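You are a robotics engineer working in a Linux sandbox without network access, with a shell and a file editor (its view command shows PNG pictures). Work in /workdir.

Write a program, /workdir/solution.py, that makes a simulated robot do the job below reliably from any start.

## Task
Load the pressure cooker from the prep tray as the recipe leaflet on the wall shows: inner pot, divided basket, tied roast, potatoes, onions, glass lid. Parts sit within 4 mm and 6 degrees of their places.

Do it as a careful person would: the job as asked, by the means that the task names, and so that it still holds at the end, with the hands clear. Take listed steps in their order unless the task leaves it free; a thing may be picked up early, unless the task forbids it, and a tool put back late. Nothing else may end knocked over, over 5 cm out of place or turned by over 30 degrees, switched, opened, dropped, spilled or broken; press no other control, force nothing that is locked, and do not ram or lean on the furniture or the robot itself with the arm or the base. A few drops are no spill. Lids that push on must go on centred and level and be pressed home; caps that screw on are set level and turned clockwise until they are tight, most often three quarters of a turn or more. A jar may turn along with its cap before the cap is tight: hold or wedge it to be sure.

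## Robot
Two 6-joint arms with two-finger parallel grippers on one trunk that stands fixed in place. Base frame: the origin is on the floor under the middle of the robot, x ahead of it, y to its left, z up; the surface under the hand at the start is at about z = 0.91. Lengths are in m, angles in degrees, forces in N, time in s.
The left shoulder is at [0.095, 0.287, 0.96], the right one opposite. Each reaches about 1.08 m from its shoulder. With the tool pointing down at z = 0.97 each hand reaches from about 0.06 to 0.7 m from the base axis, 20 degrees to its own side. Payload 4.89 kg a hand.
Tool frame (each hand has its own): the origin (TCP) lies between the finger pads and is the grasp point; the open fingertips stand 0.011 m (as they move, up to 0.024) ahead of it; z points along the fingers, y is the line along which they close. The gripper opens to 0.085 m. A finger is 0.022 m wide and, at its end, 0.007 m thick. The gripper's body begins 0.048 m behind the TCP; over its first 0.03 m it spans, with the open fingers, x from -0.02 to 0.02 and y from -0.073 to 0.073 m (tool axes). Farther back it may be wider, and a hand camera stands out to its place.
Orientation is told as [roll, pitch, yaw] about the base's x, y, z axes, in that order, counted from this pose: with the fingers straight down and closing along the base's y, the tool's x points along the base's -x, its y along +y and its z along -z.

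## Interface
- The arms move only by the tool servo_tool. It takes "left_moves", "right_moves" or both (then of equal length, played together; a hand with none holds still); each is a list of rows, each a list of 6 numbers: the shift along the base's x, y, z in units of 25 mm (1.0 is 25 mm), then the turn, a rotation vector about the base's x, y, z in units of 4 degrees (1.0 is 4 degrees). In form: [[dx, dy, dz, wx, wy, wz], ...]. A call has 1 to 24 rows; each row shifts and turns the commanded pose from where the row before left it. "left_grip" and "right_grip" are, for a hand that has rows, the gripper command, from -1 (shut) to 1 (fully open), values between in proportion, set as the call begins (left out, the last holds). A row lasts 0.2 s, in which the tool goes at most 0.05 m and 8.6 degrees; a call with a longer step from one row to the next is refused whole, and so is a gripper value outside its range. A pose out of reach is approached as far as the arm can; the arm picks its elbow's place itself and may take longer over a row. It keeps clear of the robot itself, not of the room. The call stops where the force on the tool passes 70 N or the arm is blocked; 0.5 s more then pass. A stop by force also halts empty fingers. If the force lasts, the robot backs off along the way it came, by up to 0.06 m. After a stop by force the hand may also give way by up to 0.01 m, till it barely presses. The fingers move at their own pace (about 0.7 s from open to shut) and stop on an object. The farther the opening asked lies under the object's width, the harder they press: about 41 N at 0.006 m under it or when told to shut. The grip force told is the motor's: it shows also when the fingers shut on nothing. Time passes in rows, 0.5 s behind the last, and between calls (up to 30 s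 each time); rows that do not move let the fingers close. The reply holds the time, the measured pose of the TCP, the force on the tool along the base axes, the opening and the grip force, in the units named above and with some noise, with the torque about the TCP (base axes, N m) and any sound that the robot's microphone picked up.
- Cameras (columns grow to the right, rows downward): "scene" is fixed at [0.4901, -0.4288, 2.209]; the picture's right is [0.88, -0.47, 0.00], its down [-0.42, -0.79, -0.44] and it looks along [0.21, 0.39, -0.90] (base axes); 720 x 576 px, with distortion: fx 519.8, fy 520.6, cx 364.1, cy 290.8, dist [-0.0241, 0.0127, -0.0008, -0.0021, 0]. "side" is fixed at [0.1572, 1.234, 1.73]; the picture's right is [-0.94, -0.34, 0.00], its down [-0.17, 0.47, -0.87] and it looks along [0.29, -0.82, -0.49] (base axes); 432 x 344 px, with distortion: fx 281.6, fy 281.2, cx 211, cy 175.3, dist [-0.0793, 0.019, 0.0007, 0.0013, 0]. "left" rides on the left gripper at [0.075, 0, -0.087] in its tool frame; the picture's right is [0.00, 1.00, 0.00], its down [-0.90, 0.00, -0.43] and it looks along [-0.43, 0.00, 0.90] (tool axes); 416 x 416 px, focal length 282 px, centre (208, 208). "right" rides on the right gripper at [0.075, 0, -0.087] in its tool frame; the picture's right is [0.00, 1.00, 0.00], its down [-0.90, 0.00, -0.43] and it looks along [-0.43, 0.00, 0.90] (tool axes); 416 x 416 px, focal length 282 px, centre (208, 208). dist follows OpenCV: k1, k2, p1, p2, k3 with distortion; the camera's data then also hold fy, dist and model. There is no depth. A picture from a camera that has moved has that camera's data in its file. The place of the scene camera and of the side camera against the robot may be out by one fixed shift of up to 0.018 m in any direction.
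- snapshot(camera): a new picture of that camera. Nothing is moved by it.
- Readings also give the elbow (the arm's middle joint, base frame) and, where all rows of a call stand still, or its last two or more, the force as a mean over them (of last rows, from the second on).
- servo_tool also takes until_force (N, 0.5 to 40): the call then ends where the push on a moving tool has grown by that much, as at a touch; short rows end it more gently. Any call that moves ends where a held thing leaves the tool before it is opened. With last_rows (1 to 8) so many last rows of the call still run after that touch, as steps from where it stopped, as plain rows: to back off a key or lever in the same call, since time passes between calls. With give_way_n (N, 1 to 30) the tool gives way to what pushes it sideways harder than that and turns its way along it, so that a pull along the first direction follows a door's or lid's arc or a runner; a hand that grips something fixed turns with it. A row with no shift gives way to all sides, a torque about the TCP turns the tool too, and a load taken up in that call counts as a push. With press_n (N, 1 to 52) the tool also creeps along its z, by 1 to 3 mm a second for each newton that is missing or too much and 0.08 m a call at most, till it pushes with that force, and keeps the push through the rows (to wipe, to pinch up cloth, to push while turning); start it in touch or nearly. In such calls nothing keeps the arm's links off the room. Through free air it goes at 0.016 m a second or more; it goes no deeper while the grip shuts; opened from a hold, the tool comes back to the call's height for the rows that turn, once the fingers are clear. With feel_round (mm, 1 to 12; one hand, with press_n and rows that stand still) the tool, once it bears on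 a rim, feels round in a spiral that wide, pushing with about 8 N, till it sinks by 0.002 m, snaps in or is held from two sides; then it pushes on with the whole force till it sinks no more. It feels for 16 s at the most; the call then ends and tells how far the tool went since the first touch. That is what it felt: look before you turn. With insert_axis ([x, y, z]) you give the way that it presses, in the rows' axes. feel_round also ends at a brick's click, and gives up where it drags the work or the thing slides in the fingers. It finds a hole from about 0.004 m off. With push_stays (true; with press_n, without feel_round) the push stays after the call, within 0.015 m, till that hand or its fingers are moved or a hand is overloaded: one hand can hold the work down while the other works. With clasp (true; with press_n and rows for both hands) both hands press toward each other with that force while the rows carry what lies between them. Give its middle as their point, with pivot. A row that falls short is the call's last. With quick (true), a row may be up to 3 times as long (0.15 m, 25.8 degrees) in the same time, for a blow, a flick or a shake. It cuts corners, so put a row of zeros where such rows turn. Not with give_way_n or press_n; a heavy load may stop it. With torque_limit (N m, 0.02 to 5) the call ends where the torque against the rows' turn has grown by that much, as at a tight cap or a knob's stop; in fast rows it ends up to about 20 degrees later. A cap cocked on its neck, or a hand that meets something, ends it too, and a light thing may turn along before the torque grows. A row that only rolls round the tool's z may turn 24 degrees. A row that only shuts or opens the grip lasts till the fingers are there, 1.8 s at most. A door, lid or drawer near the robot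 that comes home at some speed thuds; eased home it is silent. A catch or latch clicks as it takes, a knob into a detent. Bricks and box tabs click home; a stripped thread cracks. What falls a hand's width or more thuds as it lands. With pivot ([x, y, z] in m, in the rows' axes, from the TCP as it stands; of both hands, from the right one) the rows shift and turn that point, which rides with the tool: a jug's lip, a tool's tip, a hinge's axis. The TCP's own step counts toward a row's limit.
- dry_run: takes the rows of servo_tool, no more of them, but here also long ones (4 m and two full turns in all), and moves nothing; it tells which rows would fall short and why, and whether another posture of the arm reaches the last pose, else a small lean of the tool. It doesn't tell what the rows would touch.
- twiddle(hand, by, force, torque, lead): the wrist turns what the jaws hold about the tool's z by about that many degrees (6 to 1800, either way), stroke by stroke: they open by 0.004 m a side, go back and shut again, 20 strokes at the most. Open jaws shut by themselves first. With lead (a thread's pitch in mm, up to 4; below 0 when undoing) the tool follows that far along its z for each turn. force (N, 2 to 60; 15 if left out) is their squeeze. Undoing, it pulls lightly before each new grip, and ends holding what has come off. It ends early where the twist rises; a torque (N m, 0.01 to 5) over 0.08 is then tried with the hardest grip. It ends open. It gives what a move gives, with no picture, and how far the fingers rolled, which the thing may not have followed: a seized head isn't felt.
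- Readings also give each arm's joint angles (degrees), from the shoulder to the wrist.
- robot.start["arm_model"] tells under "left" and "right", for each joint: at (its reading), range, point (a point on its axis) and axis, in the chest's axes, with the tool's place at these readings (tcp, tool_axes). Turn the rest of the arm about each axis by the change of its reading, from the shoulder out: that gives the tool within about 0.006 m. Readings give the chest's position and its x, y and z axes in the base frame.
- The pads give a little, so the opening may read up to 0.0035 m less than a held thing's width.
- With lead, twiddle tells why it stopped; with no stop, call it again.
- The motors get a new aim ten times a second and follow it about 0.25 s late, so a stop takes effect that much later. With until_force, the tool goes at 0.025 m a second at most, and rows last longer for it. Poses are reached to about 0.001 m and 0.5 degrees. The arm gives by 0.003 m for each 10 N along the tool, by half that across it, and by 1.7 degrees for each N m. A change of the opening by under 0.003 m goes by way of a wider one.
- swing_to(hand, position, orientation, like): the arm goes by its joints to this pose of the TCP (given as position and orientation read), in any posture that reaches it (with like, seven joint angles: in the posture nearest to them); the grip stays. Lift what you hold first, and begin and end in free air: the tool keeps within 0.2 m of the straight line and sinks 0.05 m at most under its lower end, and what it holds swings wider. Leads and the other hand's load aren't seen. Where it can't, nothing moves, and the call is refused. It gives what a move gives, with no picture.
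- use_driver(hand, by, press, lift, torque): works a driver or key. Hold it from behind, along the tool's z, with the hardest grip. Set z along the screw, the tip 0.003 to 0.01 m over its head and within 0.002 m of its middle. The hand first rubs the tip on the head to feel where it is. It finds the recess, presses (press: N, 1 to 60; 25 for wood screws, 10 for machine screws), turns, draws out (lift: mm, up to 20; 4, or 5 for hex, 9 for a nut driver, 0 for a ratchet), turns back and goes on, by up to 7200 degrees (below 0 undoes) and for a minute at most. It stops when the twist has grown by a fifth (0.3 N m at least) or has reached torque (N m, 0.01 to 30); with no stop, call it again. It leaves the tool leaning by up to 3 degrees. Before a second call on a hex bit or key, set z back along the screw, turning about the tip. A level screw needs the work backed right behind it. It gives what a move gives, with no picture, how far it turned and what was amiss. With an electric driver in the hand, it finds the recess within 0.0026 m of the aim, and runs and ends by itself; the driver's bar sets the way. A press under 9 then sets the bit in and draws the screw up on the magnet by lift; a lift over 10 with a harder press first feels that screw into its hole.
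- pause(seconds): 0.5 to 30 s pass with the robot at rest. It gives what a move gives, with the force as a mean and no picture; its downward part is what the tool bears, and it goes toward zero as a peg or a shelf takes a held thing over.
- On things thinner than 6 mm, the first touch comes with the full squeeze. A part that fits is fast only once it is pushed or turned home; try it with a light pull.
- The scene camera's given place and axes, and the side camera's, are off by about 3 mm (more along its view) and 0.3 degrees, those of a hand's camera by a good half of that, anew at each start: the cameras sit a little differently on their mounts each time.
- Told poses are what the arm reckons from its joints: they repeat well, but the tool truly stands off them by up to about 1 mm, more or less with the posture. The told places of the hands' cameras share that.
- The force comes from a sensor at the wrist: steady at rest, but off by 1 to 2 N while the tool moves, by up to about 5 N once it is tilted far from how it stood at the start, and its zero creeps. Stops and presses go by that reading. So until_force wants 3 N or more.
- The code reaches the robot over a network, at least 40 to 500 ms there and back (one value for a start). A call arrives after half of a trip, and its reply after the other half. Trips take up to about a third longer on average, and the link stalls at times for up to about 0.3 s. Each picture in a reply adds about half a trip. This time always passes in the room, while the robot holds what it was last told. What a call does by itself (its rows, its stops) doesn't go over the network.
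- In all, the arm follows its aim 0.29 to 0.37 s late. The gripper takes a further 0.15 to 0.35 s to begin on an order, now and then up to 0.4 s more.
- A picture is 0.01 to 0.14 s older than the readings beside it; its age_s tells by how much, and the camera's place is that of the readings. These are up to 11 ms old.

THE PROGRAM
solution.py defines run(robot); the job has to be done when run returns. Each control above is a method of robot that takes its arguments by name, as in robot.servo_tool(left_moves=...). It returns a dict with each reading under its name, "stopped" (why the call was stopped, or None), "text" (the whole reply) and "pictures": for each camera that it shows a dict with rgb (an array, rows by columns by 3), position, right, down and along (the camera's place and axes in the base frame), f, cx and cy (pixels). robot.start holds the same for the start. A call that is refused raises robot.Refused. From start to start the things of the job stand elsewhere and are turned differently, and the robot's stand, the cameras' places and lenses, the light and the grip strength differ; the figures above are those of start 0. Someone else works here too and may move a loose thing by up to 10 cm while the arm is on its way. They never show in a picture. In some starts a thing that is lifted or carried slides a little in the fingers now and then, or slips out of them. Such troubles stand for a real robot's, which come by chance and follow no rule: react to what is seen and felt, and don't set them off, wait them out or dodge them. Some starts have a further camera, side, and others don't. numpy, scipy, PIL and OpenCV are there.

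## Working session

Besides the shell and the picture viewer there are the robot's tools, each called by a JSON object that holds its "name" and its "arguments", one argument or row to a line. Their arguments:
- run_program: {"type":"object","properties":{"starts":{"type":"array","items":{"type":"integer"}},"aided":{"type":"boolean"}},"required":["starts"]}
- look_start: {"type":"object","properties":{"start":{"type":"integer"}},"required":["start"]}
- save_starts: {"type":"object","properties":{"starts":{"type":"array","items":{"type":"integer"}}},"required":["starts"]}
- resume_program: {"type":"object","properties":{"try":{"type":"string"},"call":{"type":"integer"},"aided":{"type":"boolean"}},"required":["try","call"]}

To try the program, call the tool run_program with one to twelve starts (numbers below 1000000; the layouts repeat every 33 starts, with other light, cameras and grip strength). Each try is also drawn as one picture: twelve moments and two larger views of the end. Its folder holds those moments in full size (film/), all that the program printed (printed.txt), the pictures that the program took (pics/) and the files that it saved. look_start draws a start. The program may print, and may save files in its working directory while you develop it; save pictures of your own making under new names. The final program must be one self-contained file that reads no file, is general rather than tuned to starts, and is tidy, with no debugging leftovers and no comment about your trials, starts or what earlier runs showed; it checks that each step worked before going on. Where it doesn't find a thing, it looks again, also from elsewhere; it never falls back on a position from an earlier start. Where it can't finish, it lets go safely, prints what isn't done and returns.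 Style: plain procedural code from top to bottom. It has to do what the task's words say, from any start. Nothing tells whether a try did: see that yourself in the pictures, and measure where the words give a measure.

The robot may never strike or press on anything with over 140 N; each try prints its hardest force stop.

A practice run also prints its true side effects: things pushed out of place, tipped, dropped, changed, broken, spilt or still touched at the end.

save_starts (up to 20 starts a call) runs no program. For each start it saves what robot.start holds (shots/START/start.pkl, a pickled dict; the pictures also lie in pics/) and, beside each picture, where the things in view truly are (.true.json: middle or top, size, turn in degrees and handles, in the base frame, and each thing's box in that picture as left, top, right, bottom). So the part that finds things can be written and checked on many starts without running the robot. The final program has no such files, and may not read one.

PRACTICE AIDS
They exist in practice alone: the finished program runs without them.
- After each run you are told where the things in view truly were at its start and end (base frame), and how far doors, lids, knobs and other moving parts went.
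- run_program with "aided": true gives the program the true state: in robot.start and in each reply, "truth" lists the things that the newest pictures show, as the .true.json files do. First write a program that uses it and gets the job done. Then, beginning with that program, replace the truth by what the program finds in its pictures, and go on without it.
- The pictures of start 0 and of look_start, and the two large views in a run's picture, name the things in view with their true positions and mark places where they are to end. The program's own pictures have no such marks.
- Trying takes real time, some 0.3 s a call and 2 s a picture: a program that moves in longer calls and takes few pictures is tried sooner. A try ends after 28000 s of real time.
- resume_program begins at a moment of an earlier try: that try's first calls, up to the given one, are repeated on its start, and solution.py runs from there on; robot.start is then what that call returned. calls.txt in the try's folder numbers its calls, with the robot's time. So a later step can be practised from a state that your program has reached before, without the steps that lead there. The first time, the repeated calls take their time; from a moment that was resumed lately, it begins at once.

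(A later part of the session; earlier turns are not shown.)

```bash
cd /workdir && wc dev/sol.py && sed -n 1,420p dev/sol.py
```

```text
 1119  6609 53158 dev/sol.py
"""Load the pressure cooker: inner pot, basket, two dividers, roast, potatoes, onions, glass lid.

Things are found by fitting outline models to the edges in the hand cameras' pictures. A hand's turn is the
robot's roll, pitch and yaw: at zero the fingers point along -z, close along y and have the camera at -x.
"""
import itertools
from types import SimpleNamespace

import cv2
import numpy as np
from scipy.spatial.transform import Rotation

UP = np.array([0.0, 0.0, 1.0])
TCP = np.zeros(3)
CAMERA = np.array([-0.075, 0.0, 0.087])
SIGHT = np.array([0.4305, 0.0, -0.9026])
SHOULDERS = {'left': np.array([0.06, 0.42, 0.96]), 'right': np.array([0.06, -0.42, 0.96])}
PARKS = {'left': np.array([0.42, 0.5, 1.36]), 'right': np.array([0.15, -0.85, 1.3])}
REACH = 0.808
OPEN = 0.085
COUNTER = 0.91
CLEAR = 1.22  # at this height of the TCP an empty hand passes over the cooker
POT_RIM, BASKET_FOOT, DIVIDER_FOOT, LID_FOOT = 1.161, 1.0, 1.014, 1.1545  # heights once loaded
ROAST_AXIS, VEGETABLE_MIDDLE = 1.042, 1.035
FACET = 18  # the pot's wall and the lid's skirt have flats this many degrees apart


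class Mishap(Exception):
    """A step went wrong; another try may mend it."""


class Missing(Exception):
    """A thing is nowhere to be seen."""


# ---------------------------------------------------------------- geometry

def rpy(roll, pitch, yaw):
    return Rotation.from_euler('xyz', [roll, pitch, yaw], degrees=True)


def heading(yaw):
    return np.array([np.cos(np.radians(yaw)), np.sin(np.radians(yaw)), 0.0])


def at(place, height):
    return np.array([place[0], place[1], height])


def spot(place, yaw, along, across, height):
    return at(place + along * heading(yaw) + across * heading(yaw + 90), height)


def unit(vector):
    return vector / np.linalg.norm(vector)


def gap(one, other):
    """The level distance between two places."""
    return np.hypot(one[0] - other[0], one[1] - other[1])


def axis_yaw(yaw):
    """The yaw, within -90 to 90, of something that looks the same from both ends."""
    return (yaw + 90) % 180 - 90


def tip_length(width):
    """How far the fingertips stand ahead of the TCP at this opening."""
    return 0.024 - 0.0572 * (1 - np.cos(np.arcsin((width / 2 - 0.005) / 0.0572)))


# ---------------------------------------------------------------- pictures

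def project(view, points):
    local = (points - view.eye) @ view.axes.T
    return local[..., :2] / np.maximum(local[..., 2:], 1e-3) * view.f + view.centre


def sample(image, pixels):
    """Interpolated values of an image at an array of pixels; 0 outside of it."""
    flat = pixels.reshape(-1, 2).astype(np.float32)
    padded = np.resize(flat, (-(-len(flat) // 1024), 1024, 2))
    values = cv2.remap(image, padded, None, cv2.INTER_LINEAR).reshape(-1, *image.shape[2:])
    return values[:len(flat)].reshape(pixels.shape[:-1] + image.shape[2:])


def gripper_mask(view, width):
    """1 where a hand camera sees past its own gripper, else 0."""
    half, tip = width / 2, -tip_length(width)
    finger = [(0.011, half + y, tip + z) for y in (0, 0.0135) for z in (0, 0.04)]
    links = [(0.019, half + 0.002, tip + 0.043), (0.014, half + 0.014, tip + 0.03), (0.014, half + 0.033, tip + 0.047),
             (0.014, 0.066 + 0.24 * half, 0.06 + 0.55 * half), (0.019, 0.006, 0.08)]
    palm = [(0.015, y, z) for y in (-0.001, 0.033) for z in (0.046, 0.08)]
    free = np.ones(view.tones.shape[:2], np.float32)
    for part, side in itertools.product((finger, links, palm), (1, -1)):
        corners = view.tcp + view.turn.apply(np.vstack([np.array(part) * [x, side, 1] for x in (1, -1)]))
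        cv2.fillConvexPoly(free, cv2.convexHull(project(view, corners).astype(np.int32)), 0)
    return cv2.erode(free, np.ones((7, 7)), borderValue=0)


def make_view(picture, tcp, turn, width, mount, counter):
    """A picture, as log brightness, redness and yellowness, with its camera and the counter's tones in it."""
    red, green, blue = np.log(picture['rgb'].astype(np.float32) + 10).transpose(2, 0, 1)
    view = SimpleNamespace(tones=np.dstack([(red + green + blue) / 3, red - green, green - blue]), edges={},
                           eye=np.array(picture['position']) + turn.apply(mount), tcp=tcp, turn=turn,
                           axes=np.array([picture['right'], picture['down'], picture['along']]),
                           f=picture['f'], centre=np.array([picture['cx'], picture['cy']]), counter=counter)
    view.free = gripper_mask(view, width)
    return view


SIDED_CUES = {'dark': [1, 0, 0], 'light': [-1, 0, 0], 'red': [0, -1, 0], 'faint red': [0, -5, 0], 'pale': [0, 1, 0]}
PLAIN_CUES = {'any': [1, 1.5, 1.5], 'tint': [1, 6, 5]}


def edge_field(view, cue, blur):
    """Edges evened out for contrast: for a sided cue they point away from that side, else their angle is doubled."""
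    if (cue, blur) not in view.edges:
        tones = cv2.GaussianBlur(view.tones * np.float32({**SIDED_CUES, **PLAIN_CUES}[cue]), (0, 0), blur)
        dv, du = np.gradient(tones, axis=(0, 1))
        power = (du ** 2 + dv ** 2).sum(2)
        if cue in PLAIN_CUES:
            field = np.dstack([(du ** 2 - dv ** 2).sum(2), 2 * (du * dv).sum(2)]) / np.sqrt(power + 1e-9)[..., None]
        else:
            field = np.dstack([du.sum(2), dv.sum(2)])
        level = np.sqrt(cv2.GaussianBlur(power, (0, 0), 2 + 2 * blur)) + 0.03 / blur
        view.edges[cue, blur] = field / level[..., None]
    return view.edges[cue, blur]


def mount_error(views):
    """Where a camera sits against its told place, from the light strips on the sides of the open finger pads."""
    along, across = np.linspace(-0.004, 0.0235, 20), np.linspace(0.045, 0.0485, 12)
    strip = [(np.full(20, 0.044), along, (-1, 0)), (np.full(20, 0.0495), along, (1, 0)),
             (across, np.full(12, 0.0255), (0, 1))]
    best = np.zeros(3)
    for blur, step, span in ((2.0, 0.0008, 8), (0.8, 0.0002, 5)):
        shifts = best + step * np.array(list(itertools.product(range(-span, span + 1), repeat=3)))
        scores = np.zeros(len(shifts))
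        for view, (y, z, (ny, nz)), side in itertools.product(views, strip, (1, -1)):
            points = np.c_[np.full(len(y), -0.011), side * y, z]
            beside = points[0] + 0.001 * np.array([0, side * ny, nz])
            first, last, outer = project(view, view.tcp + view.turn.apply([points[0], points[-1], beside]))
            normal = unit((last - first)[::-1] * [1, -1])
            normal *= np.sign(normal @ (outer - first))
            pixels = project(view, view.tcp + (points - shifts[:, None]) @ view.turn.as_matrix().T)
            scores += (sample(edge_field(view, 'light', blur), pixels) @ normal).sum(1)
        best = shifts[scores.argmax()]
    return best


def counter_tones(views):
    """The usual tones of the front of the counter."""
    grid = np.array([[x, y, COUNTER] for x in np.arange(0.33, 0.62, 0.01) for y in np.arange(-0.6, 1.0, 0.01)])
    tones = [sample(view.tones, project(view, grid))[sample(view.free, project(view, grid)) > 0.99] for view in views]
    return np.median(np.vstack(tones), 0)


# ---------------------------------------------------------------- outline models

def outline(cue, length, width=None, corner=None, top=0.0, bottom=None, swell=0.0, across=None, count=72):
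    """A level circle (length is its radius) or rounded box (half sizes), swollen all round by swell.

    With across, the box lies crosswise at that distance along the thing's own x.
    """
    width = length if width is None else width
    corner = width if corner is None else corner
    angles = np.linspace(0, 2 * np.pi, 720, endpoint=False) + 1e-3
    normals = np.c_[np.cos(angles), np.sin(angles)]
    path = np.sign(normals) * [length - corner, width - corner] + corner * normals
    swollen = path + swell * normals
    steps = np.linalg.norm(np.roll(swollen, -1, axis=0) - swollen, axis=1)
    marks = (np.arange(count) + 0.5) / count * steps.sum()
    x, y, nx, ny = (np.interp(marks, np.cumsum(steps) - steps, values, period=steps.sum())
                    for values in (*path.T, *normals.T))
    if across is not None:
        x, y, nx, ny = across - y, x, -ny, nx
    return SimpleNamespace(cue=cue, points=np.c_[x, y, np.full(count, top)], normals=np.c_[nx, ny, np.zeros(count)],
                           depth=0.0 if bottom is None else top - bottom, swell=swell)


def basket_grips(cue):
    return [outline(cue, 0.0152, 0.0004, 0.0003, 0.127, 0.1115, 0.0037, across=x, count=36) for x in (0.09, -0.09)]


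def divider_tab(cue, place=TCP):
    part = outline(cue, 0.0175, 0.0015, 0.0003, 0.079, 0.055, 0.0024, count=48)
    part.points += place
    return part


def without_sides(part):
    """Only the two ends of an oblong outline."""
    kept = np.abs(part.normals[:, 0]) > 0.3
    part.points, part.normals = part.points[kept], part.normals[kept]
    return part


def trace(part, view, places, turns):
    """Pixels and outward picture normals of an outline for many poses at once."""
    eyes = np.einsum('cji,cj->ci', turns, view.eye - places)
    rays = part.points - eyes[:, None]
    rays[..., 2] -= part.depth * ((rays * part.normals).sum(2) < 0)
    outward = np.cross(np.cross(part.normals, UP), rays)
    outward /= np.linalg.norm(outward, axis=2, keepdims=True)
    to_camera = (view.axes @ turns).transpose(0, 2, 1)
    local = (rays + part.swell * outward) @ to_camera
    normals = (outward @ to_camera)[..., :2]
    pixels = local[..., :2] / np.maximum(local[..., 2:], 1e-3) * view.f + view.centre
    return pixels, normals / np.linalg.norm(normals, axis=2, keepdims=True)


def match(model, views, places, turns, blur=0.8):
    """How well the model's outlines lie on edges, for many places and turns at once."""
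    places = np.atleast_2d(places)
    turns = np.broadcast_to(turns.as_matrix(), (len(places), 3, 3))
    total, seen = np.zeros(len(places)), np.zeros(len(places))
    for view, part in itertools.product(views, model):
        near = (np.abs(project(view, places) - view.centre) < 2 * view.centre).all(1)
        if not near.any():
            continue
        pixels, normals = trace(part, view, places[near], turns[near])
        if part.cue in PLAIN_CUES:
            normals = np.dstack([normals[..., 0] ** 2 - normals[..., 1] ** 2, 2 * normals[..., 0] * normals[..., 1]])
        free = sample(view.free, pixels)
        total[near] += (free * (sample(edge_field(view, part.cue, blur), pixels) * normals).sum(2)).sum(1)
        seen[near] += free.sum(1)
    return total / np.maximum(seen, 0.6 * sum(len(part.points) for part in model))


def refine(model, views, place, turn, twists, pivot=None, span=1):
    """Climb to the best match nearby along twists (rows of a shift and a turn about the pivot), first span wide."""
    pivot = place if pivot is None else pivot
    for blur, scale in ((2.0, 1), (1.3, 0.5), (0.8, 0.2), (0.8, 0.07)):
        for _ in range(8):
            counts = sorted(range(-span, span + 1), key=abs)
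            moves = scale * np.array(list(itertools.product(counts, repeat=len(twists)))) @ twists
            swings = Rotation.from_rotvec(moves[:, 3:], degrees=True)
            places = pivot + swings.apply(place - pivot) + moves[:, :3]
            scores = match(model, views, places, swings * turn, blur)
            best, span = int(scores.argmax()), 1
            place, turn, pivot = places[best], swings[best] * turn, pivot + moves[best, :3]
            if best == 0:
                break
    return SimpleNamespace(place=place, turn=turn, yaw=turn.as_euler('xyz', degrees=True)[2], score=scores[best])


SHIFTS = np.array([[0.002, 0, 0, 0, 0, 0], [0, 0.002, 0, 0, 0, 0]])
SPIN = np.array([[0, 0, 0, 0, 0, 2.0]])
SHIFTS_AND_SPIN = np.vstack([SHIFTS, SPIN])


def line(yaw):
    """The twists of a fit that may only shift along yaw."""
    return np.array([np.r_[0.002 * heading(yaw), 0, 0, 0]])


# model: outlines about the thing's origin; rest: the origin's height on the counter; good: the least score of a fit;
# twists: how a fit may vary; blur: of the first search, in pixels; skin: a height over the origin and the range of
# tones there against the counter's; area: where it is sought, as a middle and half sizes from the cooker; look: the
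# height over the origin, distance, elevation and azimuth of a close look; hover: the height of the last look and the
# share of its score that the fit must keep there; opening: of the fingers as they come; widths: as they hold it.
COOKER = SimpleNamespace(
    name='cooker', model=[outline('dark', 0.1151, top=-0.0013, count=120)],
    rest=1.152, good=0.7, twists=SHIFTS, blur=3.0, skin=None, area=((0.8, 0.25), (0.2, 0.4)), look=(0.0, 0.28, 70, 0))
HANDLES = [outline('dark', 0.0473, 0.015, top=-0.0127, across=x, count=48) for x in (0.15, -0.15)]
POT = SimpleNamespace(
    name='inner pot', model=[outline('any', 0.1205), outline('any', 0.1081, top=-0.004, count=96)],
    rest=1.075, good=0.55, twists=SHIFTS, blur=3.0, skin=None, area=((-0.28, 0.36), (0.18, 0.25)),
    look=(0.0, 0.3, 80, 0), hover=(0.11, 0.17), opening=0.04, widths=(0.007, 0.016))
HELD_POT = [outline('any', 0.1205, count=360), outline('any', 0.1081, top=-0.004, count=360),
            outline('light', 0.08, top=-0.163, count=96), outline('light', 0.1, top=-0.163, count=96)]
BASKET = SimpleNamespace(
    name='basket', model=[outline('any', 0.097, top=0.069, count=96)] + basket_grips('red'),
    rest=0.913, good=0.5, twists=SHIFTS_AND_SPIN, blur=3.0, skin=None, area=((-0.31, 0.05), (0.18, 0.25)),
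    look=(0.066, 0.27, 80, 0), hover=(0.07, 0.45), opening=0.035, widths=(0.005, 0.011))
LOADED_BASKET = BASKET.model[:1] + basket_grips('tint')
COVERED_BASKET = basket_grips('faint red') + [divider_tab('faint red', [0, y, 0.014]) for y in (0.035, -0.035)]
DIVIDER = SimpleNamespace(
    name='divider', model=[divider_tab('red')], rest=0.914, good=0.8, twists=SHIFTS_AND_SPIN, blur=2.0,
    skin=(0.07, (-2.0, 0.4, -0.3), (0.6, 1.6, 0.16)), area=((-0.3, -0.18), (0.18, 0.2)), look=(0.066, 0.2, 75, 0),
    hover=(0.06, 0.6), opening=0.03, widths=(0.005, 0.011))
ROAST = SimpleNamespace(
    name='roast', model=[outline(cue, 0.0505, 0.0115, 0.004, 0.0075, -0.0075, 0.0163) for cue in ('red', 'any')]
    + [outline('pale', 0.011, 0.0014, 0.0003, top=0.028, across=0.024 * k, count=16) for k in range(-2, 3)],
    rest=0.942, good=0.48, twists=SHIFTS_AND_SPIN, blur=3.0, skin=(0.0, (-2.0, 0.15, -0.35), (0.6, 1.2, 0.15)),
    area=((-0.31, -0.27), (0.18, 0.2)), look=(0.0, 0.22, 75, 0), hover=(0.07, 0.6), opening=OPEN,
    widths=(0.048, 0.064))
ROAST_BACK = np.array([[[x, 0.0265 * np.sin(angle), 0.0255 * np.cos(angle)] for angle in np.radians(range(-45, 46, 2))]
                       for x in np.arange(-0.052, -0.005, 0.001)])
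LOADED_ROAST = [without_sides(outline('tint', 0.0505, 0.0115, 0.004, 0.0075, -0.0075, 0.0163, count=200))]
POTATO = SimpleNamespace(
    name='potato', model=[outline('red', 0.0001, top=-0.001, swell=0.0226, count=48)],
    rest=0.934, good=0.7, twists=SHIFTS, blur=2.0, skin=(0.0, (-1.2, 0.26, -0.25), (0.6, 0.7, 0.13)),
    area=((-0.31, -0.42), (0.21, 0.32)), look=(0.0, 0.22, 70, 0), hover=(0.06, 0.6), opening=0.062,
    widths=(0.038, 0.05))
ONION = SimpleNamespace(
    name='onion', model=[outline('tint', 0.0003, top=-0.0025, swell=0.0225, count=48)],
    rest=0.935, good=0.65, twists=SHIFTS, blur=2.0, skin=(0.0, (-0.6, -0.2, -0.13), (1.2, 0.08, 0.16)),
    area=POTATO.area, look=POTATO.look, hover=POTATO.hover, opening=POTATO.opening, widths=POTATO.widths)
LOADED_VEGETABLE = [outline('tint', 0.0001, top=-0.0015, swell=0.0226, count=48)]
LID = SimpleNamespace(
    name='lid', model=[outline('any', 0.1205, top=0.0104, count=96),
                       outline('dark', 0.0166, top=0.0426, bottom=0.024, swell=0.006, count=48)],
    rest=0.91, good=0.55, twists=SHIFTS, blur=3.0, skin=(0.045, (-4.0, -0.4, -0.6), (-0.6, 0.2, 0.2)),
    area=((-0.08, 0.3), (0.25, 0.18)), look=(0.02, 0.33, 55, 25), hover=(0.07, 0.36), opening=0.065,
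    widths=(0.035, 0.05))
VENT = [outline('dark', 0.0022, top=0.018, count=24)]


def has_skin(thing, view, places):
    """Which of these places have the thing's colour."""
    height, low, high = thing.skin
    pixels = project(view, places + height * UP)
    tones = sample(cv2.blur(view.tones, (3, 3) if thing is DIVIDER else (9, 9)), pixels) - view.counter
    return (sample(view.free, pixels) > 0.5) & (tones > low).all(1) & (tones < high).all(1)


def search(thing, views, middle, half_sizes):
    """Fits, best first, of what looks like the thing in a level rectangle."""
    step = 0.003 * thing.blur * (views[0].eye[2] - middle[2]) + 0.0005
    xs, ys = (np.arange(-half, half, step) for half in half_sizes)
    grid = middle + [[x, y, 0] for x in xs for y in ys]
    if thing.skin:
        grid = grid[np.any([has_skin(thing, view, grid) for view in views], 0)]
    if not len(grid):
        return []
    turned = len(thing.twists) > 2
    rough, yaws = thing.model[:1] if turned else thing.model, range(-90, 90, 15) if turned and thing.skin else [0]
    scores = np.max([match(rough, views, grid, rpy(0, 0, yaw), thing.blur) for yaw in yaws], 0)
    trials = np.array(list(itertools.product(range(-2, 3), range(-2, 3), range(-90, 90, 3))) if turned else [TCP])
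    shifts, turns = step * trials * [1, 1, 0], Rotation.from_rotvec(trials * UP, degrees=True)
    fits = []
    while len(fits) < 8 and scores.max() > 0.1:
        place = grid[scores.argmax()]
        scores[np.linalg.norm(grid - place, axis=1) < 0.02] = 0
        best = int(match(thing.model, views, place + shifts, turns, 2.0).argmax())
        fits.append(refine(thing.model, views, place + shifts[best], turns[best], thing.twists, span=2))
    return distinct(fits)


def distinct(fits):
    """The fits, best first, without those that repeat a better one."""
    fits = sorted(fits, key=lambda fit: -fit.score)
    return [fit for n, fit in enumerate(fits) if all(gap(fit.place, other.place) > 0.03 for other in fits[:n])]


# ---------------------------------------------------------------- moving

def pose(job, hand):
    return np.array(job.now[hand + '_position']), rpy(*job.now[hand + '_orientation'])


def height_of(job):
    """The height of the working hand's TCP."""
    return job.now[job.hand + '_position'][2]


def stretch(hand, tcp, turn):
    """How far the upper arm and the forearm must span for this pose."""
    fingers, side = turn.apply(-UP), np.sign(SHOULDERS[hand][1])
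    wrist = tcp - 0.242 * fingers - SHOULDERS[hand]
    swing = np.arctan2(wrist[1], wrist[0]) + side * np.arcsin(min(1, 0.134 / np.hypot(wrist[0], wrist[1])))
    normal = heading(np.degrees(swing) + 90)
    return np.linalg.norm(wrist + side * 0.134 * normal - 0.1 * unit(np.cross(fingers, normal)))


def within_reach(hand, point, turn, offset):
    """The pose that brings the hand's offset to point, leaning outward no more than the arm needs."""
    axis = unit(np.cross(point - SHOULDERS[hand], UP))
    for lean in np.arange(0, 45, 0.25):
        leaned = Rotation.from_rotvec(lean * axis, degrees=True) * turn
        if stretch(hand, point - leaned.apply(offset), leaned) <= REACH:
            break
    return point - leaned.apply(offset), leaned


def least_pitch(point, yaw, offset=TCP):
    """The pitch nearest to upright at which the left hand brings its offset to point."""
    turns = {pitch: rpy(0, pitch, yaw) for pitch in range(0, -40, -1)}
    return next((pitch for pitch, turn in turns.items()
                 if stretch('left', point - turn.apply(offset), turn) < REACH - 0.002), -40)


def rows_between(poses):
    return np.array([np.r_[(b[0] - a[0]) / 0.025, (b[1] * a[1].inv()).as_rotvec(degrees=True) / 4]
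                     for a, b in zip(poses, poses[1:])])


def servo(job, hand, rows, **options):
    """Play rows; tell whether the touch that was asked for ended them."""
    job.now = job.robot.servo_tool(**{hand + '_moves': np.array(rows, float).tolist()}, **options)
    stopped = job.now['stopped']
    if stopped and 'as much as was asked' not in stopped:
        raise Mishap(stopped)
    return bool(stopped)


def move(job, hand, point, turn=None, offset=TCP, step=0.04, guard=None):
    """Bring a point of the hand straight to point, step a row; tell how far short a touch of guard N stopped it."""
    turn = job.turns[hand] = job.turns[hand] if turn is None else turn
    start = pose(job, hand)
    origin, angles = start[0] + start[1].apply(offset), start[1].as_euler('xyz', degrees=True)
    swing = turn.as_euler('xyz', degrees=True) - angles
    count, excess = 1, 1
    while True:
        count = int(np.ceil(count * excess))
        shares = np.arange(1, count + 1) / count
        if guard is None:
            shares -= 0.1 * np.sin(2 * np.pi * shares)
        poses = [start] + [within_reach(hand, origin + share * (point - origin), rpy(*angles + share * swing), offset)
                           for share in shares]
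        rows = rows_between(poses + poses[-1:])
        excess = (np.linalg.norm(rows.reshape(-1, 2, 3), axis=2) * [0.025 / step, 0.5]).max()
        if excess <= 1.02 or count > 150:
            break
    options = {} if guard is None else {'until_force': guard}
    touched = any(servo(job, hand, rows[first:first + 24], **options) for first in range(0, len(rows), 24))
    short = np.linalg.norm(pose(job, hand)[0] - poses[-1][0])
```

```bash
cd /workdir && sed -n 420,800p dev/sol.py
```

```text
    short = np.linalg.norm(pose(job, hand)[0] - poses[-1][0])
    if short > 0.01 and not touched:
        raise Mishap('the arm does not reach there')
    return short if touched else 0.0


def shift(job, hand, by, step=0.015):
    move(job, hand, pose(job, hand)[0] + by, step=step)


def travel(job, hand, point, turn, offset=TCP, height=CLEAR, step=0.04):
    """Go to a pose; unless it is near, by way of a height at which the hand clears everything."""
    here, there = pose(job, hand)[0], point - turn.apply(offset)
    if gap(here, there) > 0.13:
        if here[2] < height - 0.005:
            move(job, hand, at(here, height), step=step)
        if there[2] < height - 0.005:
            move(job, hand, at(there, height), turn, step=step)
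    move(job, hand, point, turn, offset, step)


def lower(job, hand, point, turn=None, offset=TCP, step=0.004, guard=6):
    """Feel the way to point, going on after a mere brush; tell how far short of it the hand stays."""
    short = move(job, hand, point, turn, offset, step, guard)
    for _ in range(3):
        if short < 0.002:
            break
        short, before = move(job, hand, point, turn, offset, step, guard), short
        if before - short < 0.001:
            break
    return short


def set_grip(job, hand, width):
    if abs(job.now[hand + '_gripper_width'] - width) > 0.001 or job.now[hand + '_grip_force'] > 5:
        servo(job, hand, [np.zeros(6)], **{hand + '_grip': min(1.0, width / 0.0425 - 1)})


def park(job, hand):
    travel(job, hand, PARKS[hand], rpy(0, 0, 0))


# ---------------------------------------------------------------- finding

def photo(job, hand):
    picture = job.robot.snapshot(camera=hand)['pictures'][hand]
    return make_view(picture, *pose(job, hand), job.now[hand + '_gripper_width'], job.mounts[hand], job.counter[hand])


def survey(job):
    """Look along the counter with both hands, each time from elsewhere; calibrate their cameras and note leads."""
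    ahead, aside = ((0.43, 0.0), (0.38, 0.08), (0.48, -0.08))[job.surveys % 3]
    job.surveys += 1
    overview = []
    park(job, 'right')
    for hand, stops in (('left', (0.72, 0.44, 0.16)), ('right', (-0.15, -0.45))):
        views, job.mounts[hand] = [], np.zeros(3)
        for y in stops:
            travel(job, hand, np.array([ahead, y + aside, 1.4]), rpy(0, 0, 0))
            set_grip(job, hand, OPEN)
            views.append(photo(job, hand))
        park(job, hand)
        job.mounts[hand], job.counter[hand] = mount_error(views), counter_tones(views)
        for view in views:
            view.eye, view.counter = view.eye + view.turn.apply(job.mounts[hand]), job.counter[hand]
        overview += views
    cooker = job.cooker
    if cooker is None:
        job.leads[COOKER.name] = sightings(COOKER, overview, np.zeros(3))
        if not job.leads[COOKER.name]:
            return
        cooker = job.leads[COOKER.name][0]
    for thing in (POT, BASKET, DIVIDER, ROAST, POTATO, ONION, LID):
        job.leads[thing.name] = sightings(thing, overview, cooker)


def sightings(thing, views, origin):
    """The places, most likely first, at which distant views show such a thing."""
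    middle, half_sizes = thing.area
    fits = search(thing, views, at(origin[:2] + middle, thing.rest), half_sizes)
    return [fit.place for fit in fits if fit.score > 0.8 * thing.good]


def look_at(job, hand, point, distance, elevation, azimuth):
    travel(job, hand, point, rpy(0, elevation - 64.5, azimuth), CAMERA + distance * SIGHT)
    set_grip(job, hand, OPEN)
    return photo(job, hand)


def look_closely(job, hand, thing, guess, aside):
    """The fit of the thing nearest to guess, from a picture centred on it; None if there is none."""
    height, distance, elevation, azimuth = thing.look
    for _ in range(3):
        view = look_at(job, hand, at(guess, thing.rest + height), distance, elevation, azimuth + aside)
        fits = [fit for fit in search(thing, [view], at(guess, thing.rest), (0.13, 0.13)) if fit.score > thing.good]
        if not fits:
            return None
        fit = min(fits, key=lambda fit: gap(fit.place, guess))
        fit.view = view
        if gap(fit.place, guess) < 0.03:
            return fit
        guess = fit.place
    return None


def take_turn(job, thing, place):
    """The left hand does the loading; the right one fetches vegetables that lie too far off for it."""
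    far_off = gap(place, SHOULDERS['left']) > 0.81 or place[1] < -0.22
    hand = 'right' if thing in (POTATO, ONION) and far_off else 'left'
    if hand != job.hand:
        park(job, job.hand)
        job.hand = hand
    return hand


def find(job, thing):
    """Bring a hand over such a thing and give its fit; when the leads run out, survey the counter again."""
    for aside in (0, 25, -25):
        if aside:
            survey(job)
        leads = job.leads.get(thing.name, [])
        while leads:
            fit = look_closely(job, take_turn(job, thing, leads[0]), thing, leads[0], aside)
            if fit is None:
                leads.pop(0)
                continue
            leads[0] = fit.place
            if job.hand == take_turn(job, thing, fit.place):
                return fit
    raise Missing(f'no {thing.name} is to be seen')


def look_at_cooker(job):
    take_turn(job, COOKER, job.cooker)
    return look_at(job, 'left', job.cooker, *COOKER.look[1:])


def peek(job, across=0.0):
    """A picture of the inside of the pot, from just over its rim."""
    take_turn(job, COOKER, job.cooker)
    place = spot(job.cooker, job.yaw, -0.01, across, CLEAR)
    travel(job, 'left', place, rpy(0, 0, job.yaw))
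    set_grip(job, 'left', OPEN)
    lower(job, 'left', at(place, 1.17), step=0.01, guard=8)
    view = photo(job, 'left')
    move(job, 'left', place, step=0.015)
    return view


# ---------------------------------------------------------------- holding

def grasp(job, thing, fit, point, turn, depth):
    """Take hold with the hand's point depth ahead of the TCP at point, after a last look from just above.

    Gives the hold: the hand's pose, and the thing's origin and turn in the hand's axes.
    """
    hand, offset = job.hand, -depth * UP
    travel(job, hand, point + turn.apply(thing.hover[0] * UP), turn, offset)
    set_grip(job, hand, thing.opening)
    view = photo(job, hand)
    latest = refine(thing.model, [fit.view, view], fit.place, fit.turn, thing.twists)
    if match(thing.model, [view], latest.place, latest.turn)[0] < thing.hover[1] * fit.score:
        raise Mishap(f'the {thing.name} is no longer where it was seen')
    change = latest.turn * fit.turn.inv()
    point, turn = latest.place + change.apply(point - fit.place), change * turn
    move(job, hand, point + turn.apply((thing.hover[0] - 0.02) * UP), turn, offset, step=0.015)
    if move(job, hand, point, turn, offset, step=0.005, guard=8) > 0.003:
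        raise Mishap(f'the fingers met something on their way to the {thing.name}')
    tcp, turn = within_reach(hand, point, turn, offset)
    job.hold = SimpleNamespace(thing=thing, tcp=tcp, turn=turn, offset=turn.inv().apply(latest.place - tcp),
                               twist=turn.inv() * latest.turn)
    squeeze(job, thing)
    job.hold.width = job.now[hand + '_gripper_width']
    check_hold(job)
    return job.hold


def squeeze(job, thing):
    """Shut the fingers: on the roast only until they hold it, since it is soft."""
    for width in np.arange(0.052, 0.0485, -0.0008) if thing is ROAST else [0.0]:
        servo(job, job.hand, np.zeros((2, 6)), **{job.hand + '_grip': width / 0.0425 - 1})
        if job.now[job.hand + '_grip_force'] > 17:
            break


def holding(job):
    return job.now[job.hand + '_gripper_width'] > 0.003 and job.now[job.hand + '_grip_force'] > 8


def check_hold(job):
    thing, width = job.hold.thing, job.now[job.hand + '_gripper_width']
    if not holding(job) or not thing.widths[0] < width < thing.widths[1]:
        raise Mishap(f'the {thing.name} is not held as it should be')
    if thing is POT and width > job.hold.width + 0.0015:
        raise Mishap('the pot has slid in the fingers as far as its lip')


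def lift(job, height):
    """Ease the held thing off its support and raise the TCP to height."""
    job.lifted = True
    shift(job, job.hand, 0.03 * UP, step=0.01)
    check_hold(job)
    move(job, job.hand, at(job.hold.tcp, height), step=0.025)
    check_hold(job)


def release(job, width, height=CLEAR):
    set_grip(job, job.hand, width)
    job.hold = None
    here = pose(job, job.hand)[0]
    move(job, job.hand, at(here, min(here[2] + 0.04, height)), step=0.01)
    move(job, job.hand, at(here, height), step=0.025)


def let_go(job):
    """After a mishap: put back what is still held, open the fingers no more than is needed and raise the hand."""
    hand, hold, on_support = job.hand, job.hold, not job.lifted
    if hold and job.lifted and holding(job):
        try:
            travel(job, hand, hold.tcp + 0.07 * UP, hold.turn, height=1.37, step=0.025)
            lower(job, hand, hold.tcp)
            on_support, job.lifted = True, not holding(job) or gap(hold.tcp, job.cooker) < 0.1
        except Mishap as mishap:
            print(f'While putting the {hold.thing.name} back: {mishap}')
    width = job.now[hand + '_gripper_width'] + 0.012 * (job.now[hand + '_grip_force'] > 5)
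    if hold and (on_support or hold.thing is POT):
        width = max(width, hold.thing.opening)
    release(job, min(OPEN, width), max(CLEAR, height_of(job)))


def reachable(job, poses):
    """Whether the hand can pass through these poses."""
    poses = [pose(job, job.hand)] + poses
    return 'every row is in reach' in job.robot.dry_run(**{job.hand + '_moves': rows_between(poses).tolist()})['text']


# ---------------------------------------------------------------- the steps

def find_cooker(job):
    fit = find(job, COOKER)
    yaws = np.arange(-45, 45, 0.5)
    turns = Rotation.from_rotvec(np.outer(yaws + 90, UP), degrees=True)
    job.cooker = fit.place
    job.yaw = yaws[match(HANDLES, [fit.view], np.tile(fit.place, (len(yaws), 1)), turns, 1.3).argmax()]


def cooker_found(job):
    return job.cooker is not None


def note_miss(job, name, miss, turned=0.0):
    """Keep, for the report at the end, how far a thing stays off its place."""
    job.flaws.pop(name, None)
    if miss > 0.004 or abs(turned) > 6:
        job.flaws[name] = f'{miss * 1000:.0f} mm and {abs(turned):.0f} degrees off'


def pot_grip(fit, azimuth):
    """Where the fingertips go, and the hand's turn, for the pot's wall on the side that faces away from azimuth."""
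    turn = rpy(-11.5, 0, 90 + azimuth)
    return fit.place - 0.051 * UP - 0.11 * heading(azimuth) - turn.apply([0, 0.005, 0]), turn


def put_pot(job):
    """Take the pot by a flat of its near wall and lower it until the outer finger meets the cooker's ring."""
    fit = find(job, POT)
    for middle in range(0, -60, -FACET):
        point, turn = pot_grip(fit, middle)
        if reachable(job, [(point + turn.apply(back * UP), turn) for back in (0.15, 0.024)]):
            break
    for azimuth in (middle, middle - FACET / 3, middle - 2 * FACET / 3):
        if job.hold:
            release(job, POT.opening, 1.13)
        hold = grasp(job, POT, fit, *pot_grip(fit, azimuth), 0.024)
        if job.now['left_gripper_width'] < 0.0107:
            break
    tcp, turn = pose(job, 'left')
    swung = refine(HELD_POT, [photo(job, 'left')], at(tcp + 0.109 * heading(azimuth), POT.rest), fit.turn,
                   line(azimuth + 90), span=5)
    hold.offset[0] = turn.inv().apply(swung.place - tcp)[0]
    lift(job, 1.315)
    turn = rpy(-11.5, 0, 90 + job.yaw - FACET / 2)
    move(job, 'left', np.array([min(tcp[0], job.cooker[0] - 0.11), job.cooker[1], 1.315]), turn, step=0.025)
    check_hold(job)
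    bottom = hold.offset + hold.twist.apply([0.0, 0.0, -0.165])
    if move(job, 'left', job.cooker + 0.025 * UP, turn, bottom, step=0.02, guard=12) > 0.003:
        raise Mishap('the pot hangs too low to pass over the cooker')
    if lower(job, 'left', job.cooker - 0.08 * UP, turn, bottom, step=0.005) > 0.005:
        raise Mishap('the pot catches on the cooker')
    move(job, 'left', job.cooker - 0.15 * UP, turn, bottom, step=0.003, guard=5)
    shift(job, 'left', 0.002 * UP)
    for width in np.arange(0.0135, 0.036, 0.0035):
        set_grip(job, 'left', width)
    release(job, 0.04)


def pot_placed(job, slack=0.0015):
    """Whether the pot is in the cooker; if it is off the middle, it is first slid there by its rim."""
    azimuth = job.yaw - FACET / 2
    for tries_left in range(3, -1, -1):
        view = look_at_cooker(job)
        fit = refine(POT.model, [view], at(job.cooker, POT_RIM), rpy(0, 0, 0), SHIFTS, span=4)
        if match(POT.model[:1], [view], fit.place, fit.turn)[0] < 0.66:
            return False
        job.pot = fit.place
        if gap(job.pot, job.cooker) < slack or not tries_left:
            break
        tcp = at(job.pot - 0.1118 * heading(azimuth), 1.178)
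        slide(job, tcp, rpy(0, 0, 90 + azimuth), (0.03, 0), job.pot, job.cooker)
    note_miss(job, POT.name, gap(job.pot, job.cooker))
    return True


def slide(job, tcp, turn, widths, place, goal, spin=0.0):
    """Pinch a thing that stands in the cooker, ease its weight, and shift its middle from place to goal with a spin.

    The widths are the fingers' as they come and go, and the one that they are to shut to.
    """
    offset = turn.inv().apply(at(place, tcp[2]) - tcp)
    travel(job, 'left', at(tcp, 1.2), turn)
    set_grip(job, 'left', widths[0])
    if lower(job, 'left', tcp, step=0.005, guard=6) < 0.003:
        set_grip(job, 'left', widths[1])
        for point, turned in ((place, turn), (goal, rpy(0, 0, spin) * turn)):
            move(job, 'left', at(point, max(tcp[2] + 0.0017, height_of(job))), turned, offset, step=0.002)
        move(job, 'left', at(goal, max(tcp[2], height_of(job) - 0.0017)), offset=offset)
    release(job, widths[0])


def put_basket(job):
    """Take the basket by its near grip and stand it in the pot with the grips front and back."""
    fit = find(job, BASKET)
    yaw = axis_yaw(fit.yaw)
    side = 1 if yaw < 0 else -1
    hold = grasp(job, BASKET, fit, spot(fit.place, yaw, -0.09, 0, 1.031), rpy(0, 0, yaw + 90 * side), 0.024)
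    lift(job, 1.33)
    turn, middle = rpy(0, 0, job.yaw + 90 * side), (job.cooker + job.pot) / 2
    move(job, 'left', spot(middle, job.yaw, -0.33, 0, 1.33), turn, step=0.025)
    check_hold(job)
    move(job, 'left', at(middle, 1.195), turn, hold.offset, step=0.025)
    if lower(job, 'left', at(middle, 1.075), turn, hold.offset, step=0.005) > 0.01:
        raise Mishap('the basket catches on the pot')
    turn = rpy(0, 3, 0) * turn
    lower(job, 'left', spot(middle, job.yaw, -0.001, 0, 1.05), turn, hold.offset, step=0.005)
    lower(job, 'left', spot(middle, job.yaw, -0.001, 0, BASKET_FOOT), turn, hold.offset, step=0.003, guard=5)
    shift(job, 'left', 0.002 * UP)
    release(job, 0.015)


def see_basket(job, view):
    fit = refine(LOADED_BASKET, [view], job.basket.place, job.basket.turn, SHIFTS_AND_SPIN, span=4)
    if fit.score > 0.72:
        job.basket = fit
    return fit is job.basket


def basket_placed(job, slack=0.0017):
    """Whether the basket stands in the pot; if it is off its place, it is first slid there by its far grip's ends."""
    pot_placed(job, slack)
    middle = at((job.cooker + job.pot) / 2, BASKET_FOOT)
    job.basket = SimpleNamespace(place=middle, turn=rpy(0, 0, job.yaw))
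    for tries_left in range(3, -1, -1):
        if not see_basket(job, peek(job)):
            return False
        place, yaw = job.basket.place, job.basket.yaw
        if gap(place, middle) < slack and abs(job.yaw - yaw) < 1200 * slack or not tries_left:
            break
        tips = in_basket(job, 0.085 - max(0, (place - middle) @ heading(yaw)), 0, 1.118)
        turn = rpy(0, min(-10, least_pitch(tips + 0.01 * heading(yaw), yaw, -0.022 * UP)), yaw)
        slide(job, tips + turn.apply(0.022 * UP), turn, (0.048, 0), place, middle, job.yaw - yaw)
    note_miss(job, BASKET.name, gap(place, job.cooker), job.yaw - yaw)
    return True


def in_basket(job, along, across, height):
    return spot(job.basket.place, job.basket.yaw, along, across, height)


def put_divider(job, side):
    """Take a divider by its tab and let it down into the basket's guides."""
    fit = find(job, DIVIDER)
```

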